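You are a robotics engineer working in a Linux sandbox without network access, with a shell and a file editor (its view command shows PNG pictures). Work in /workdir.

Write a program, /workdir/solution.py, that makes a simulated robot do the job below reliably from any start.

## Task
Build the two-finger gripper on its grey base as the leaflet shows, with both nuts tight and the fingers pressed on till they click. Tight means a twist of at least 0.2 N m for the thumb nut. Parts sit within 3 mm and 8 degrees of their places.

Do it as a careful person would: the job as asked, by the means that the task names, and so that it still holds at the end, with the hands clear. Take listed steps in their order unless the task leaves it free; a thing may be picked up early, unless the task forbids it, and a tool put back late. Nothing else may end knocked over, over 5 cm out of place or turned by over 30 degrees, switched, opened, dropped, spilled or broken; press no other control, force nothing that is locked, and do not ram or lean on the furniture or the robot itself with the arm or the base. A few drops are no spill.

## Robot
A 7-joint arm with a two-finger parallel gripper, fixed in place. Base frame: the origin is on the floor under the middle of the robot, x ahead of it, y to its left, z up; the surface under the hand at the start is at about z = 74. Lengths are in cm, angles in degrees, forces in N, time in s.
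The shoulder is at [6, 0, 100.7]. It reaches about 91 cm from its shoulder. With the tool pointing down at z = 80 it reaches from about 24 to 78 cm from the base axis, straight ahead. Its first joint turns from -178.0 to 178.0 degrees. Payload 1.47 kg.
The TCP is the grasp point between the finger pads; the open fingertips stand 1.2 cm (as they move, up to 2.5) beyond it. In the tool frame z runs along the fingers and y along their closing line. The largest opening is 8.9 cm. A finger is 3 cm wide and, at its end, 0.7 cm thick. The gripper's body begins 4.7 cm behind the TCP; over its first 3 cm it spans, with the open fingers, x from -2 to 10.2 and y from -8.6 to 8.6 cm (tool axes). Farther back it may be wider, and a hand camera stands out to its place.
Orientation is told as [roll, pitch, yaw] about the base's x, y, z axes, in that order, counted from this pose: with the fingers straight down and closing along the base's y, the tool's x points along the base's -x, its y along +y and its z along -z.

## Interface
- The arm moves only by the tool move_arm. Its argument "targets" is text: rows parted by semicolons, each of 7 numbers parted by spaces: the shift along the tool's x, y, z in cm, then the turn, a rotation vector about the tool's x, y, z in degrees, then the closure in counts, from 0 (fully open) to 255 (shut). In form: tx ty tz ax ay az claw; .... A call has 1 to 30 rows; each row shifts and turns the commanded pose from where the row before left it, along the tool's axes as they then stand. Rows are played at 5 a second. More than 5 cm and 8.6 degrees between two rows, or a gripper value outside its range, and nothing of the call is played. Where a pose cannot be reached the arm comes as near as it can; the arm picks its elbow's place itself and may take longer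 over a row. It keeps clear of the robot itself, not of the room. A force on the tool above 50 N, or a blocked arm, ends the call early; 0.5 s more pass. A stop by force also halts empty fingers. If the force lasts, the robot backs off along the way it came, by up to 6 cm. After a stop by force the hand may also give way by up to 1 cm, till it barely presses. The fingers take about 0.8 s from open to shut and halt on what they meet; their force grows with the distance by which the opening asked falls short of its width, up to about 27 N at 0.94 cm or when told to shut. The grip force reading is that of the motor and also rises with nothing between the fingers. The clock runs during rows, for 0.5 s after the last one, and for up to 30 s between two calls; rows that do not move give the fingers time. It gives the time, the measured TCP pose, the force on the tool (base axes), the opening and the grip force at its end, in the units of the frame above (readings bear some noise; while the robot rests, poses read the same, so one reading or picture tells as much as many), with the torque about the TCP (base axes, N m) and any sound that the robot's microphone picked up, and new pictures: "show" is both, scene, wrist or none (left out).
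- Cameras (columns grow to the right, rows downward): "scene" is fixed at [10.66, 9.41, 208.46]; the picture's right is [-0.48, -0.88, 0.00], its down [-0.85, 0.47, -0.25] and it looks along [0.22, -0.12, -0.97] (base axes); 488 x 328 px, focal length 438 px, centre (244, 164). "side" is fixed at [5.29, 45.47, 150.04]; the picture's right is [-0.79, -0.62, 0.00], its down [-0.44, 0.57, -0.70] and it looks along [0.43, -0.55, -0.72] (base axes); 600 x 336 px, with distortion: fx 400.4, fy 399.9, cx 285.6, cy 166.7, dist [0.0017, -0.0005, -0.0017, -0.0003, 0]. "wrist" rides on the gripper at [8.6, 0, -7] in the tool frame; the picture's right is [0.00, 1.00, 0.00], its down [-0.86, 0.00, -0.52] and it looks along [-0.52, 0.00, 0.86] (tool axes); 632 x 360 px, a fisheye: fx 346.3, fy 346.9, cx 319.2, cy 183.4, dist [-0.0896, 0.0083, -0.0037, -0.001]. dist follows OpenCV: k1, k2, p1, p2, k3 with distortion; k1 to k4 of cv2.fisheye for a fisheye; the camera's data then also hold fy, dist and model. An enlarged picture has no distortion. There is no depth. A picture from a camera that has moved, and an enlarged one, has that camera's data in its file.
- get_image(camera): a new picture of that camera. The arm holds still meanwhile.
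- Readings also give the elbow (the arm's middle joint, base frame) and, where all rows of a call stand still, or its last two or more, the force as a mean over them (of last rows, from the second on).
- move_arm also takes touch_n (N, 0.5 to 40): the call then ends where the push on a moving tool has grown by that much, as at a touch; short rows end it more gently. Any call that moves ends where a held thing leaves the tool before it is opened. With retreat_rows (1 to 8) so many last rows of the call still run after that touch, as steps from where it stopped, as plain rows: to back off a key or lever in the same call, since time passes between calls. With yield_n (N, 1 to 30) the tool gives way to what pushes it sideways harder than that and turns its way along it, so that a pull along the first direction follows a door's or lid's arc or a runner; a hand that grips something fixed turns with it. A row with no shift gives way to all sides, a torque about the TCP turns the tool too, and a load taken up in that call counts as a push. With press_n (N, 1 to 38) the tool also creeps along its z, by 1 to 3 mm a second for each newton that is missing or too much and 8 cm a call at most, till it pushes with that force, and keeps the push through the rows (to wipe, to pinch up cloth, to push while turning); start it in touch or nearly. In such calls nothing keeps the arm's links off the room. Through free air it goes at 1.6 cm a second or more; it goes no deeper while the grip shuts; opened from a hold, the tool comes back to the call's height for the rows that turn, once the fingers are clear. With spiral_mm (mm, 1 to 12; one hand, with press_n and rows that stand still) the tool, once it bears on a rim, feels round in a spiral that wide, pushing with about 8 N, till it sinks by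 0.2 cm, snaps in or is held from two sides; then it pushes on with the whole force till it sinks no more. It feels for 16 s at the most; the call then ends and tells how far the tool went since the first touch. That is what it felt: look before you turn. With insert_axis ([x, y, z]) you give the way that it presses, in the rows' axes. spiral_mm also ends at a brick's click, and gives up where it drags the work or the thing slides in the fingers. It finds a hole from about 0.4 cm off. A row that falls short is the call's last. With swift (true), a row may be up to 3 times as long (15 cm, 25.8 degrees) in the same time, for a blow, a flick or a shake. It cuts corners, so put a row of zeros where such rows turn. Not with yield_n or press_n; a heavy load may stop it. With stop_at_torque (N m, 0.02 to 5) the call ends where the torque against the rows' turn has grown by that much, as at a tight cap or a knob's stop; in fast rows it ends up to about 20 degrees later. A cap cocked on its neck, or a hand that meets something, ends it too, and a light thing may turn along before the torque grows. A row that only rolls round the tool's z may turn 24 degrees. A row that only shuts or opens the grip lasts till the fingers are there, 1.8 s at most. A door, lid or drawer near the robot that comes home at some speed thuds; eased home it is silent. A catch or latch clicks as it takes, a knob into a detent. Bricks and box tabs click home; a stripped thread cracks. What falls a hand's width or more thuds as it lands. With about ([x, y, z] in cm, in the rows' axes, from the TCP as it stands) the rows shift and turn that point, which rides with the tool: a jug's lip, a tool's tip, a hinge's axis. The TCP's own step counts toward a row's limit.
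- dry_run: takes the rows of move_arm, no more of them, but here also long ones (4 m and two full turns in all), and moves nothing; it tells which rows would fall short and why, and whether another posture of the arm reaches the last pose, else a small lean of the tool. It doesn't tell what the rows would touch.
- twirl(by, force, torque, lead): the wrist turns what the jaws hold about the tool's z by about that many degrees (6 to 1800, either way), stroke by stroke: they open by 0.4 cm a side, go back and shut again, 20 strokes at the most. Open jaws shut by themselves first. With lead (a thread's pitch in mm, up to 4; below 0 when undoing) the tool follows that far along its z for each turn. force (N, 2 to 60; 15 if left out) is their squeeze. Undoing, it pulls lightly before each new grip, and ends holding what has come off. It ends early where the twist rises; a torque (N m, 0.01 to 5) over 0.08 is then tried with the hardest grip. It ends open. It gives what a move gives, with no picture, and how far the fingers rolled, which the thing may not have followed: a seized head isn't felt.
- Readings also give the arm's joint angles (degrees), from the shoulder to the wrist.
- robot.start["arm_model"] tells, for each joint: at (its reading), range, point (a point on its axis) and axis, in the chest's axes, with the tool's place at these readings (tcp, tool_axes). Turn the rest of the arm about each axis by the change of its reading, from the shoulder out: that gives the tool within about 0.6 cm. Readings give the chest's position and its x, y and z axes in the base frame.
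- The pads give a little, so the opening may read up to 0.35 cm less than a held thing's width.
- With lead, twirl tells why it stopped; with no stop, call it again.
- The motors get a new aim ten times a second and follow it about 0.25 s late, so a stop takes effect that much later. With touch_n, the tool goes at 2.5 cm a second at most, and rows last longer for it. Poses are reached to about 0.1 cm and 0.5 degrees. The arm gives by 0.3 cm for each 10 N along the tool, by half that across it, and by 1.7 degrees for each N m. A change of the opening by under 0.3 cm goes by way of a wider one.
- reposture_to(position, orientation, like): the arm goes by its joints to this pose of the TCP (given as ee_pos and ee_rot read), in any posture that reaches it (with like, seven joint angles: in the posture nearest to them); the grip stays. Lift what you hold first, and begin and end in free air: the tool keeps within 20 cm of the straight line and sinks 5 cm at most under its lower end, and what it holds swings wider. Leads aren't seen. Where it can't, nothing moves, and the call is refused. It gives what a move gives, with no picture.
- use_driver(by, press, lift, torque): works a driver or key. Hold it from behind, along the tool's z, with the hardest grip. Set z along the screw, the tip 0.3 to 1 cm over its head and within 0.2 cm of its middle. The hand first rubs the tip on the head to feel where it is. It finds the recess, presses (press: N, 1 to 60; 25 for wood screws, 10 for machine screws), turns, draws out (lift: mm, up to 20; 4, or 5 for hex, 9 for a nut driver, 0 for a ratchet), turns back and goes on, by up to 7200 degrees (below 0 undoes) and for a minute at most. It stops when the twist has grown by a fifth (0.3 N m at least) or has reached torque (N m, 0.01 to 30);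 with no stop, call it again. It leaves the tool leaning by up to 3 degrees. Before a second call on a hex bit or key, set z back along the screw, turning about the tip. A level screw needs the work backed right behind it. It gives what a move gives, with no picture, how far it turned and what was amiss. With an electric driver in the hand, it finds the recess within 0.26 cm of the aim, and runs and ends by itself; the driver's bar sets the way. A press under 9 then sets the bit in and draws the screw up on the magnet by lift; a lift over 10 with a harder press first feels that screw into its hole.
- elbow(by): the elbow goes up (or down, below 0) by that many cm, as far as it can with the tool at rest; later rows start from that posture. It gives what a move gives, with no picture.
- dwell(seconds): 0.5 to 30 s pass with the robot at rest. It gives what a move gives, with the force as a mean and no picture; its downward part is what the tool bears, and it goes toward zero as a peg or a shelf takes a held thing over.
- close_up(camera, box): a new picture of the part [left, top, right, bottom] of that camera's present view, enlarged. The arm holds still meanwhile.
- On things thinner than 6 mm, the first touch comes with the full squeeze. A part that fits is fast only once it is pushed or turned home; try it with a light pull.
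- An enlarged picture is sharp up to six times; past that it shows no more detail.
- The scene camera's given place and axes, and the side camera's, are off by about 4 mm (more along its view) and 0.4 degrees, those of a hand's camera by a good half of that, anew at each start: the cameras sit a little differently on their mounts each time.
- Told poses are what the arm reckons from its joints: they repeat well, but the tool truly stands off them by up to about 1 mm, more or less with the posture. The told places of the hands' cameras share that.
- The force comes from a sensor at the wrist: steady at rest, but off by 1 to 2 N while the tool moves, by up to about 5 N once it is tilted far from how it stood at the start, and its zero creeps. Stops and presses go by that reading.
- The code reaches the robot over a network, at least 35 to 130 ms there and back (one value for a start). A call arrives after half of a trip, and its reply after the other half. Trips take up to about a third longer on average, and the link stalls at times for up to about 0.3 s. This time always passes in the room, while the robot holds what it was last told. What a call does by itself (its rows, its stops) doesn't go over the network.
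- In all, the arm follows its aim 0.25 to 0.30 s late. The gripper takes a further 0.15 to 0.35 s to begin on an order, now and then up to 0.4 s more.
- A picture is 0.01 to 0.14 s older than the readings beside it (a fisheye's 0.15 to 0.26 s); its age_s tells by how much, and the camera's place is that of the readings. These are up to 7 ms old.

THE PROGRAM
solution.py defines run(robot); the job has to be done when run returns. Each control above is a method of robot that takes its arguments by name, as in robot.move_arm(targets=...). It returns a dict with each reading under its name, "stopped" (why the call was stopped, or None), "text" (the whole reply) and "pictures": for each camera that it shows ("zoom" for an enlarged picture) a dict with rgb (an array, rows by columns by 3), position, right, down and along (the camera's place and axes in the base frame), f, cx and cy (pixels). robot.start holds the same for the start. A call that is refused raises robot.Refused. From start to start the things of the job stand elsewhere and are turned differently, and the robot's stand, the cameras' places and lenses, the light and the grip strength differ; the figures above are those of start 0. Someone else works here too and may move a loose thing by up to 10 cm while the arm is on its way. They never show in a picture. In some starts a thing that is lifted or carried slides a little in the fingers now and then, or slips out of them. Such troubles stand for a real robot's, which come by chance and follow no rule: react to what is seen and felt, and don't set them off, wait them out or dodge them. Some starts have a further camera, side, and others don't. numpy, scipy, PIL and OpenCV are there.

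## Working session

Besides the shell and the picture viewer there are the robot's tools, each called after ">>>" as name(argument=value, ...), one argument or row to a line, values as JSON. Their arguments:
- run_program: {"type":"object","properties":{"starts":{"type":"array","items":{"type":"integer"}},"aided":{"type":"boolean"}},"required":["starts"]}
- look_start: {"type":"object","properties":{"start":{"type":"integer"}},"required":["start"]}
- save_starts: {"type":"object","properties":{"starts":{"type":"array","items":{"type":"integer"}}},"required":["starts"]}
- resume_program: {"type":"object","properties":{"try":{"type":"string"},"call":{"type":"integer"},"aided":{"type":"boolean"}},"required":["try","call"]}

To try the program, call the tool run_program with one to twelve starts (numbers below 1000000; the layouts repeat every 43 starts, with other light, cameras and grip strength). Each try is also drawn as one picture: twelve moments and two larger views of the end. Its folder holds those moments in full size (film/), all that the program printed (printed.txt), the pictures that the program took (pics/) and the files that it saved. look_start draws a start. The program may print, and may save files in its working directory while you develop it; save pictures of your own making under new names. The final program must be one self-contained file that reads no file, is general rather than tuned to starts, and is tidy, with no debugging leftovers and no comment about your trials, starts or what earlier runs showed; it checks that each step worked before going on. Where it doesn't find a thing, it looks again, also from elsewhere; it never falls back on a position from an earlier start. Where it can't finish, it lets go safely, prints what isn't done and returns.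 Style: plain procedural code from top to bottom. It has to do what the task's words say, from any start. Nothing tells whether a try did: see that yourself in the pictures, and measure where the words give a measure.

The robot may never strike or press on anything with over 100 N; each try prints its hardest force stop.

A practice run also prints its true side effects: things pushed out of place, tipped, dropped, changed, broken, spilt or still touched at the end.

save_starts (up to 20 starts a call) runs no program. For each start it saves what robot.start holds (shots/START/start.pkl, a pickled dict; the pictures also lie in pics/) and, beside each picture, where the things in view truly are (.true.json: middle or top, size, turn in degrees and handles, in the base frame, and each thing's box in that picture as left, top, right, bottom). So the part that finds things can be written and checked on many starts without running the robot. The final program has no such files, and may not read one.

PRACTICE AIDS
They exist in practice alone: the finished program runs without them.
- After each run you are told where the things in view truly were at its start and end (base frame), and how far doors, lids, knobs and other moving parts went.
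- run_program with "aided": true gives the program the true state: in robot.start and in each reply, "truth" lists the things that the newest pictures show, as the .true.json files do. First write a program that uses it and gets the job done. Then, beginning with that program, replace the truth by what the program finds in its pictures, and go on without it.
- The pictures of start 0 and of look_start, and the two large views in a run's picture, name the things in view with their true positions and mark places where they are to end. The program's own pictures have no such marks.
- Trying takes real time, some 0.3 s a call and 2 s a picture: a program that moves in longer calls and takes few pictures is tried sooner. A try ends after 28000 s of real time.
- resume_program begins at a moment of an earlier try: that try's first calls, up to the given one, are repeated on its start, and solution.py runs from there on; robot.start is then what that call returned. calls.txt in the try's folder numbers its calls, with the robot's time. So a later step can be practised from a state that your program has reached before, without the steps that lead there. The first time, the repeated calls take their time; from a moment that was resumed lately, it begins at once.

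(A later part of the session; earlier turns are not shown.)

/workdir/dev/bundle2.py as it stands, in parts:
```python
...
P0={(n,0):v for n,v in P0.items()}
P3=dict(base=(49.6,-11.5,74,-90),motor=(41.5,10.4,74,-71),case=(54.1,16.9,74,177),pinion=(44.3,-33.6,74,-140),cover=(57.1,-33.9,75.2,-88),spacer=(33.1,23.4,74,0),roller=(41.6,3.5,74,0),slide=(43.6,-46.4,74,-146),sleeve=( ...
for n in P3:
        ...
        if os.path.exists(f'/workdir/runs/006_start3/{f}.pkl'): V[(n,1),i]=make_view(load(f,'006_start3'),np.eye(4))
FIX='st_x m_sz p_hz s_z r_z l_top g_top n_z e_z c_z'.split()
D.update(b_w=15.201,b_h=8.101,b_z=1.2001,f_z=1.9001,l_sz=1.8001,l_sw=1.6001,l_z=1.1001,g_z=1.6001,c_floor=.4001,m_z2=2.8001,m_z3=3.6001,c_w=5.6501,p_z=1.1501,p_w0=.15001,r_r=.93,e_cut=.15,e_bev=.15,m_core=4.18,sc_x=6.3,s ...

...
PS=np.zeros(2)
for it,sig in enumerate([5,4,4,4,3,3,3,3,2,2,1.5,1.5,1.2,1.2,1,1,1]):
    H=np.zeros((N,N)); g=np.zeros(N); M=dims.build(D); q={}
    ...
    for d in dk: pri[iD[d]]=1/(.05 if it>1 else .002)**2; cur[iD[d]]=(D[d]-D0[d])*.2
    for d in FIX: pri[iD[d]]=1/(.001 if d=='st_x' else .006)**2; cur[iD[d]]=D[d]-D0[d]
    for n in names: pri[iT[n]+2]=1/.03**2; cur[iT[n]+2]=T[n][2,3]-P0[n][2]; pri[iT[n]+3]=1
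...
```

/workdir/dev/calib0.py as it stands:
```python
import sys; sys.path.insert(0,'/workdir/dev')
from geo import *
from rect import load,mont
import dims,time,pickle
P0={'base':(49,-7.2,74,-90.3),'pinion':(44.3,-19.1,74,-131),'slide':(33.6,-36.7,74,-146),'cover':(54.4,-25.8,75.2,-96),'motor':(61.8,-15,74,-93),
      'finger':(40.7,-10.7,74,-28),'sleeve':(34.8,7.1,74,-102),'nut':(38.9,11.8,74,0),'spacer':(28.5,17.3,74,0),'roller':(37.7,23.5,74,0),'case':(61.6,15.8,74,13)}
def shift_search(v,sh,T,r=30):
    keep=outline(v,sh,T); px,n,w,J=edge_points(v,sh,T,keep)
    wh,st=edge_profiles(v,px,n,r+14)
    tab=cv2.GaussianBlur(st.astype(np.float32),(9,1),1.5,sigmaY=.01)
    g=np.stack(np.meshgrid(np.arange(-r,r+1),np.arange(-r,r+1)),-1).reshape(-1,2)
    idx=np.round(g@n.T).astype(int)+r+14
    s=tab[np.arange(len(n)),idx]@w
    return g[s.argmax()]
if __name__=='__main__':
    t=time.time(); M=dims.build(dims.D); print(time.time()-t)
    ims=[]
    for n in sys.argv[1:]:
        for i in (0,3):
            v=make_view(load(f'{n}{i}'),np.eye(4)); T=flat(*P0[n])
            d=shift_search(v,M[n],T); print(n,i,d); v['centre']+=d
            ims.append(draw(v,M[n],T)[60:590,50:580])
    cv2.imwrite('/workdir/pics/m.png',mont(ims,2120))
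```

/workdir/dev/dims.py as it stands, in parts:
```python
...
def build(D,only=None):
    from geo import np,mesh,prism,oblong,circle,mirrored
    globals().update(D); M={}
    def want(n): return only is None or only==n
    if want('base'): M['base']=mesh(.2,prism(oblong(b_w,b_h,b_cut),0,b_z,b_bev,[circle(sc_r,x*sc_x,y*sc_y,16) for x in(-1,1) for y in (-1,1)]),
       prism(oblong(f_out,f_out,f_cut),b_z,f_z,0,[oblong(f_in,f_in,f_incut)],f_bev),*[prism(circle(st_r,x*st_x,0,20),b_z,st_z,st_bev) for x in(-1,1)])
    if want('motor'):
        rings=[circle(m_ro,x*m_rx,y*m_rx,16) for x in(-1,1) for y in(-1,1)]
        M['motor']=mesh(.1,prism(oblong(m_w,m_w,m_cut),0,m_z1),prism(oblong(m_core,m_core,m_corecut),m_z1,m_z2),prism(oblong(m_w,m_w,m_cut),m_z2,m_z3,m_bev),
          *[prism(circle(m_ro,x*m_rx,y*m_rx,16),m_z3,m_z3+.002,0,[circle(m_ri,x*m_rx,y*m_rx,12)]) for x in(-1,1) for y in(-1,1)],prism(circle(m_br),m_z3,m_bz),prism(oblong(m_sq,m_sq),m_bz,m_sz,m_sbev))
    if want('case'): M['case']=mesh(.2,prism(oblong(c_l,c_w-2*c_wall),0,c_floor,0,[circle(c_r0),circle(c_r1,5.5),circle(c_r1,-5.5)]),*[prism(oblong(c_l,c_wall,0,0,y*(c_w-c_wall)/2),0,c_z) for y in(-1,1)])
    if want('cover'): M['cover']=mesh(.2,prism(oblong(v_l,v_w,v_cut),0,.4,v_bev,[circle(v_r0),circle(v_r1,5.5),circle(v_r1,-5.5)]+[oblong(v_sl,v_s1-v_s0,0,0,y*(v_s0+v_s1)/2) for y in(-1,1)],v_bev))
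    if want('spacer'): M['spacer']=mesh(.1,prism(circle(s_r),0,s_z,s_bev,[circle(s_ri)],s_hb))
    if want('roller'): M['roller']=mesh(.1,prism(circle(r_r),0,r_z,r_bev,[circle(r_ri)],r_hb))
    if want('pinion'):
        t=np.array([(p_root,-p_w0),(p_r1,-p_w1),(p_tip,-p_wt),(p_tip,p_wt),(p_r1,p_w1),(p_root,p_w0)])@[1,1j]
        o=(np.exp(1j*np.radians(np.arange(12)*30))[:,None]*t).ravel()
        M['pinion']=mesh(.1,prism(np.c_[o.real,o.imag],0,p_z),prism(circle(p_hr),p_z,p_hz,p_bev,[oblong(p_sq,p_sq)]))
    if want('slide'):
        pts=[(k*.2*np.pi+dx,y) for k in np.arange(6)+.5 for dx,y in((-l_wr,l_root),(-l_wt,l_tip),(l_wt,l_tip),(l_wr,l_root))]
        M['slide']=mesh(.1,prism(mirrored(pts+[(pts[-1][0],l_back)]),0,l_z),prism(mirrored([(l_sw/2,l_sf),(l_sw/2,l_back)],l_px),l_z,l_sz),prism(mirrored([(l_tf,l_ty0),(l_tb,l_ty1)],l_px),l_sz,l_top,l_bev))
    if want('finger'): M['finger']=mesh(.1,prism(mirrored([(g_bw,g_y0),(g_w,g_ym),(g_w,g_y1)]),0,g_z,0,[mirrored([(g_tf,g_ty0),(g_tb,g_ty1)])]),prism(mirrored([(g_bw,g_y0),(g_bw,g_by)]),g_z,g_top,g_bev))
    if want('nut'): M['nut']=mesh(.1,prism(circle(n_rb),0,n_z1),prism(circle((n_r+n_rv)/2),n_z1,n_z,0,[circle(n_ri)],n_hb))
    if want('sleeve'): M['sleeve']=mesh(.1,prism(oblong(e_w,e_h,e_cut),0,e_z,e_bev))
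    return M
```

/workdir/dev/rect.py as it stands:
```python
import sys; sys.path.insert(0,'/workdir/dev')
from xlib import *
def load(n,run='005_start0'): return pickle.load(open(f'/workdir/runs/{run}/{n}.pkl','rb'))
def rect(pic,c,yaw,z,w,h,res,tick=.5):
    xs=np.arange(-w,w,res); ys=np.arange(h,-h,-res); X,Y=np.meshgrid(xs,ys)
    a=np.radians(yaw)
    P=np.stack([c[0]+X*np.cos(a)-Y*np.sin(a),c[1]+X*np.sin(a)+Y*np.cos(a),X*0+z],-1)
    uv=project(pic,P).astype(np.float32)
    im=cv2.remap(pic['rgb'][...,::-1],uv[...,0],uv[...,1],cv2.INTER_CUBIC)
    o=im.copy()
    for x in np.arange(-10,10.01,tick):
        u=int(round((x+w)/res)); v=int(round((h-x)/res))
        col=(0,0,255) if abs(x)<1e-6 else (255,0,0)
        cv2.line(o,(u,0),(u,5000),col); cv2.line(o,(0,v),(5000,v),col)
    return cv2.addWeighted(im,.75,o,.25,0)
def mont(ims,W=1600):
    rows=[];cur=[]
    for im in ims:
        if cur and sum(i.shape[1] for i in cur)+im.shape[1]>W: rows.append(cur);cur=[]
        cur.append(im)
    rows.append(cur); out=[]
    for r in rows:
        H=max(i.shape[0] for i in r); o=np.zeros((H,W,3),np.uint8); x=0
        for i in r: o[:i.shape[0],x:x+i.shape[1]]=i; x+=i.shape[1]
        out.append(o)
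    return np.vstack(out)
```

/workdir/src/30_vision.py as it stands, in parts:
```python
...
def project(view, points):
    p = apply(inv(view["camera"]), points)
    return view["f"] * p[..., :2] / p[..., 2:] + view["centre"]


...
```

```bash
cd /workdir; sed -i 's/; D0=dict(D)$/; D={k:v+1e-4*np.sin(i*3.1+2) for i,(k,v) in enumerate(D.items())}; D0=dict(D)/' dev/bundle2.py; time python3 dev/bundle2.py
```

```text
C [ 0.01   0.178 -0.302] [ 0.33  -0.136  0.017]
C [-0.046 -0.071 -0.09 ] [ 0.476  0.122 -0.021]
[ 0.44490835 -2.42744974]
('base', 0) [48.92 -7.11 74.01] -90.32 [0.62 0.75 0.7  0.62 0.63] b_w=15.426 b_h=8.263 b_cut=0.773 b_z=1.058 b_bev=0.007 f_out=5.158 f_cut=0.385 f_in=4.264 f_incut=0.205 f_z=1.738 f_bev=-0.000 st_r=0.381 st_z=8.047 st_x=5.502 st_bev=0.033 sc_x=6.365 sc_y=2.976 sc_r=0.461
('pinion', 0) [ 44.22 -19.2   73.96] -131.72 [0.71 0.78 0.75 0.73 0.69] p_root=0.942 p_r1=1.151 p_w0=0.154 p_w1=0.149 p_tip=1.398 p_wt=0.053 p_z=1.140 p_hr=0.847 p_hz=2.283 p_bev=0.100 p_sq=0.842
('slide', 0) [ 33.55 -36.79  73.97] -146.32 [0.74 0.73 0.76 0.76 0.76] l_back=0.729? l_root=-0.232? l_tip=-0.680? l_wr=0.217 l_wt=0.061 l_z=1.108 l_px=-0.546 l_sw=1.581 l_sf=-0.174? l_sz=1.779 l_tb=0.599 l_tf=0.403 l_ty0=-0.156? l_ty1=0.653? l_top=3.196 l_bev=0.105
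('cover', 0) [ 54.33 -25.97  75.22] -96.44 [0.58 0.74 0.81 0.69 0.66] v_l=13.899 v_w=5.678 v_cut=0.196 v_sl=6.548 v_s0=1.372 v_s1=2.450 v_r0=0.881 v_r1=0.430 v_bev=-0.003
('motor', 0) [ 61.75 -15.11  73.98] -93.57 [0.8  0.78 0.79 0.75 0.83] m_w=4.202 m_cut=0.402 m_z1=0.642 m_z2=2.752 m_z3=3.550 m_bev=0.063 m_core=4.197 m_corecut=0.533 m_br=0.603 m_bz=4.009 m_sq=0.807 m_sz=5.471 m_sbev=0.106 m_rx=1.547 m_ro=0.233 m_ri=0.135
('finger', 0) [ 40.68 -10.83  73.97] -27.84 [0.78 0.78 0.84 0.8  0.78] g_w=0.952 g_y1=1.709? g_ym=0.052? g_y0=-1.761? g_bw=0.401 g_by=-0.159? g_z=1.619 g_top=6.194 g_bev=0.122 g_tb=0.639 g_tf=0.410 g_ty0=0.541? g_ty1=1.399?
('sleeve', 0) [34.73  7.01 73.96] -102.15 [0.81 0.79 0.81 0.79 0.69] e_w=1.499 e_h=2.297 e_cut=0.149 e_z=2.385 e_bev=0.151
('nut', 0) [38.89 11.63 73.96] -1.79 [0.54 0.55 0.53 0.55 0.52] n_r=1.295? n_rv=1.215? n_z1=1.197 n_z=2.396 n_rb=0.876 n_ri=0.428 n_hb=0.065
('spacer', 0) [28.48 17.2  73.93] 5.55 [0.77 0.76 0.85 0.8  0.76] s_r=0.800 s_z=3.706 s_ri=0.427 s_hb=0.104 s_bev=0.052
('roller', 0) [37.66 23.36 73.96] -0.31 [0.74 0.75 0.72 0.71 0.71] r_r=0.930 r_z=1.182 r_ri=0.426 r_hb=0.106 r_bev=0.049
('case', 0) [61.54 15.66 74.02] 12.39 [0.67 0.61 0.61 0.6  0.66] c_l=13.960 c_w=5.619 c_wall=0.353 c_floor=0.550 c_z=1.788 c_r0=0.777 c_r1=0.404
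('base', 1) [ 49.1  -11.92  74.01] -89.86 [0.63 0.68 0.66 0.63] 
('motor', 1) [41.53 10.42 74.02] -70.64 [0.84 0.82 0.85 0.82] 
('case', 1) [54.21 16.94 73.97] 177.45 [0.64 0.7  0.73] 
('pinion', 1) [ 44.44 -33.52  73.99] -140.06 [0.72 0.71] 
('cover', 1) [ 57.23 -33.86  75.2 ] -87.83 [0.7  0.8  0.74] 
('spacer', 1) [33.13 23.48 73.97] 1.45 [0.72 0.75] 
('roller', 1) [41.66  3.58 74.01] 0.46 [0.73 0.78] 
('slide', 1) [ 43.72 -46.37  74.04] -145.87 [0.76 0.71 0.67 0.75] 
('sleeve', 1) [ 39.47 -16.03  74.  ] -67.77 [0.82 0.73] 
('nut', 1) [29.34 16.   73.99] 2.47 [0.72 0.66] 
('finger', 1) [59.45 -9.5  74.  ] -94.02 [0.83 0.79] 
[0.019 0.015 0.013 0.013 0.016 0.009]
real	1m25.941s
user	1m38.903s
sys	0m1.047s
```

```bash
cd /workdir; sed -i "s/circle(c_r1,5.5),circle(c_r1,-5.5)/circle(c_r1,c_x),circle(c_r1,-c_x)/; s/circle(v_r1,5.5),circle(v_r1,-5.5)/circle(v_r1,v_x),circle(v_r1,-v_x)/; s/ c_l=14,/ c_x=5.55,v_x=5.55,c_l=14,/" dev/dims.py
sed -i "s/FIX='st_x /FIX='/; s/b_w=15.201,b_h=8.101,b_z=1.2001,f_z=1.9001/b_w=15.4,b_h=8.25,b_z=1.05,f_z=1.75,st_x=5.55,st_z=8.03,f_out=5.18,c_wall=.3,c_r1=.43/; s/c_w=5.6501/c_w=5.69/; s/sc_x=6.3,sc_y=2.95/sc_x=6.36,sc_y=2.97/; s/(49.6,-11.5,74,-90)/(49.1,-11.9,74,-90)/; s/\[5,4,4,4,3,3,3,3,2,2,/[4,3,3,2,2,/" dev/bundle2.py; sed -i "s/    for d in FIX:/    pri[12:14]=100; cur[12:14]=PS\n    for d in FIX:/" dev/bundle2.py; python3 dev/bundle2.py | grep -E "^C|^\[|base|case|cover"
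```

```text
C [-0.007  0.16  -0.42 ] [ 0.174 -0.115 -0.053]
C [-0.025 -0.106 -0.175] [0.284 0.051 0.055]
[ 0.06250641 -0.05616451]
('base', 0) [48.93 -7.11 73.95] -90.21 [0.65 0.74 0.7  0.64 0.65] b_w=15.569 b_h=8.363 b_cut=0.786 b_z=0.981 b_bev=0.009 f_out=5.203 f_cut=0.390 f_in=4.302 f_incut=0.208 f_z=1.687 f_bev=0.002 st_r=0.395 st_z=8.040 st_x=5.607 st_bev=0.064 sc_x=6.428 sc_y=3.006 sc_r=0.464
('cover', 0) [ 54.32 -25.97  75.14] -96.34 [0.71 0.74 0.82 0.69 0.69] v_x=5.610 v_l=14.001 v_w=5.720 v_cut=0.211 v_sl=6.599 v_s0=1.390 v_s1=2.468 v_r0=0.886 v_r1=0.425 v_bev=-0.004
('case', 0) [61.55 15.65 73.98] 12.47 [0.65 0.66 0.64 0.59 0.62] c_x=5.608 c_l=14.061 c_w=5.654 c_wall=0.342 c_floor=0.508 c_z=1.788 c_r0=0.785 c_r1=0.413
('base', 1) [ 49.07 -11.93  74.  ] -89.95 [0.69 0.68 0.72 0.68] 
('case', 1) [54.22 16.94 73.94] 177.4 [0.69 0.64 0.72] 
('cover', 1) [ 57.23 -33.86  75.16] -87.92 [0.73 0.79 0.77] 
[0.014 0.014 0.013 0.012 0.012 0.009]
```

View /workdir/pics/m.png

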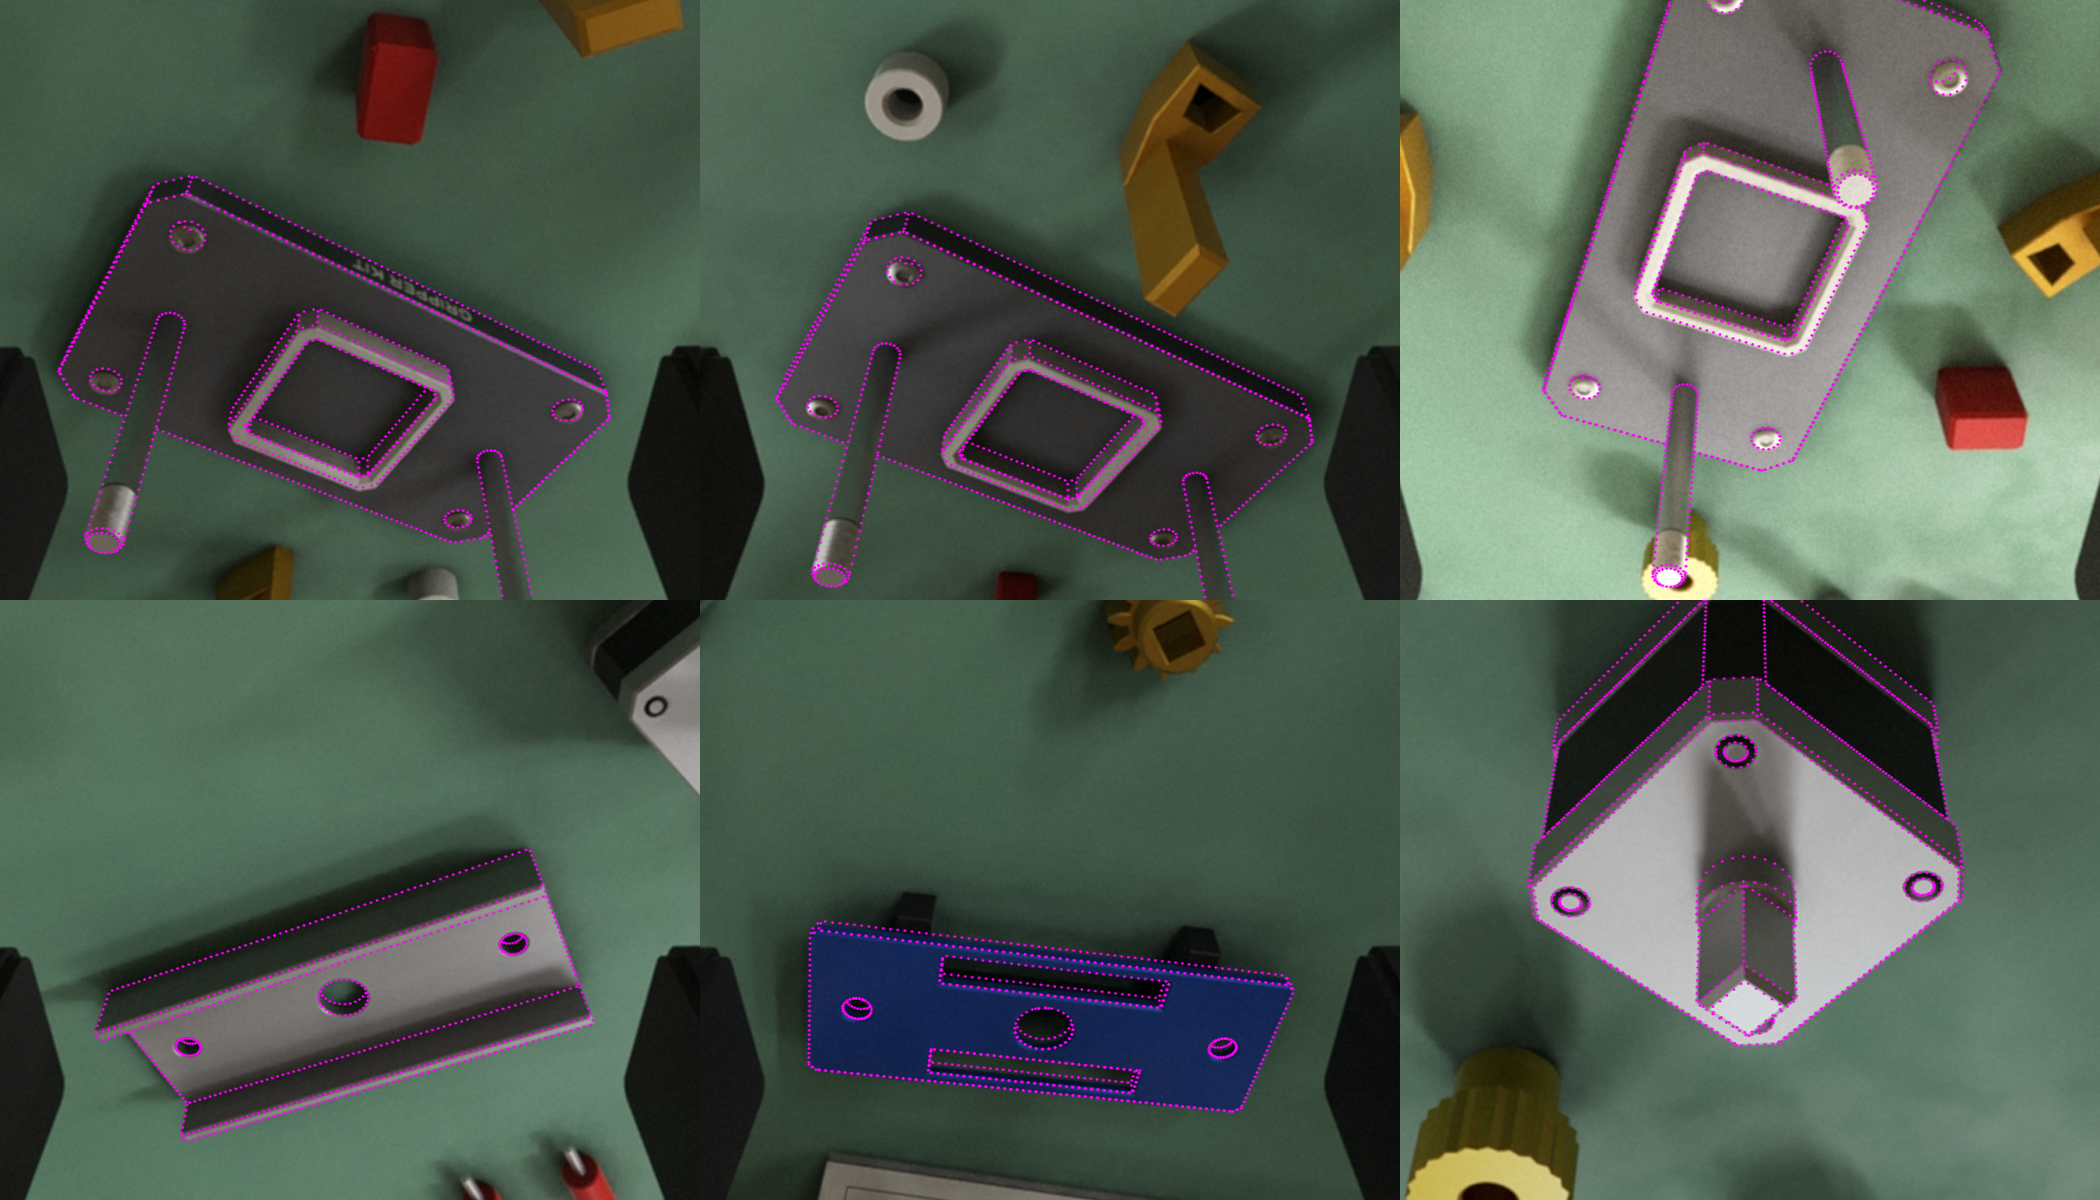

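```bash
cd /workdir; python3 - <<'E'
import sys; sys.path.insert(0,'/workdir/dev')
from rect import *
D=pickle.load(open('dev/bundle.pkl','rb'))[0]
print(' '.join(f'{k}={v:.3f}' for k,v in D.items()))
pic=dict(position=np.array([5.29,45.47,150.04]),right=np.array([-0.7883,-0.6154,0]),down=np.array([-0.4414,0.5654,-0.6968]),along=np.array([0.4288,-0.5492,-0.7173]),f=699.8,cx=440.7,cy=290.9)
from scipy.optimize import least_squares
def corners(x):
    R=Rot.from_euler('xz',[x[3],x[2]],degrees=True).as_matrix(); w,h=x[4:6]
    return np.array([[-w/2,h,0],[w/2,h,0],[w/2,0,0],[-w/2,0,0]])@R.T+[x[0],x[1],74.1]
obs=np.array([(150,133),(361,14),(438,177),(272,323)])
r=least_squares(lambda x:(project(pic,corners(x))-obs).ravel(),[67,-8,-90,55,36,28]); print(r.x.round(1),r.fun.round(1),corners(r.x).round(1))
# from above panel
z=load('z10','003_start0'); im=z['rgb'][...,::-1]
a=cv2.resize(load('z00','003_start0')['rgb'][::-1,::-1,::-1][0:200,150:500],None,fx=2.6,fy=2.6,interpolation=cv2.INTER_CUBIC)
b=cv2.resize(load('case0','006_start3')['rgb'][...,::-1][270:520,60:300],None,fx=2.6,fy=2.6,interpolation=cv2.INTER_CUBIC)
c=cv2.resize(load('case0')['rgb'][...,::-1][100:260,330:520],None,fx=3.3,fy=3.3,interpolation=cv2.INTER_CUBIC)
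cv2.imwrite('pics/m.png',mont([a,np.clip(b*1.6,0,255).astype(np.uint8),c],2200))
E
```

```text
b_w=15.569 b_h=8.363 b_cut=0.786 b_z=0.981 b_bev=0.009 f_out=5.203 f_cut=0.390 f_in=4.302 f_incut=0.208 f_z=1.687 f_bev=0.002 st_r=0.395 st_z=8.040 st_x=5.607 st_bev=0.064 sc_x=6.428 sc_y=3.006 sc_r=0.464 m_w=4.222 m_cut=0.404 m_z1=0.639 m_z2=2.753 m_z3=3.552 m_bev=0.063 m_core=4.218 m_corecut=0.539 m_br=0.606 m_bz=4.011 m_sq=0.810 m_sz=5.476 m_sbev=0.106 m_rx=1.555 m_ro=0.234 m_ri=0.136 c_x=5.608 v_x=5.610 c_l=14.061 c_w=5.654 c_wall=0.342 c_floor=0.508 c_z=1.788 c_r0=0.785 c_r1=0.413 v_l=14.001 v_w=5.720 v_cut=0.211 v_sl=6.599 v_s0=1.390 v_s1=2.468 v_r0=0.886 v_r1=0.425 v_bev=-0.004 s_r=0.803 s_z=3.705 s_ri=0.430 s_hb=0.104 s_bev=0.051 r_r=0.934 r_z=1.183 r_ri=0.428 r_hb=0.106 r_bev=0.049 p_root=0.946 p_r1=1.156 p_w0=0.154 p_w1=0.149 p_tip=1.403 p_wt=0.053 p_z=1.141 p_hr=0.850 p_hz=2.286 p_bev=0.100 p_sq=0.846 l_back=0.730 l_root=-0.232 l_tip=-0.681 l_wr=0.222 l_wt=0.060 l_z=1.112 l_px=-0.548 l_sw=1.586 l_sf=-0.175 l_sz=1.782 l_tb=0.601 l_tf=0.404 l_ty0=-0.156 l_ty1=0.655 l_top=3.198 l_bev=0.105 g_w=0.956 g_y1=1.716 g_ym=0.048 g_y0=-1.769 g_bw=0.402 g_by=-0.160 g_z=1.616 g_top=6.199 g_bev=0.122 g_tb=0.641 g_tf=0.412 g_ty0=0.542 g_ty1=1.403 n_r=1.300 n_rv=1.221 n_z1=1.196 n_z=2.398 n_rb=0.881 n_ri=0.430 n_hb=0.065 e_w=1.505 e_h=2.307 e_cut=0.150 e_z=2.388 e_bev=0.151
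[ 67.3 -13.7 -86.7  60.2  42.1  30.3] [-0.1  0.8 -0.  -0.8  0.1  0.8  0.1 -0.8] [[ 81.1   8.2 100.3]
 [ 83.5 -33.8 100.3]
 [ 68.5 -34.7  74.1]
 [ 66.1   7.4  74.1]]
```

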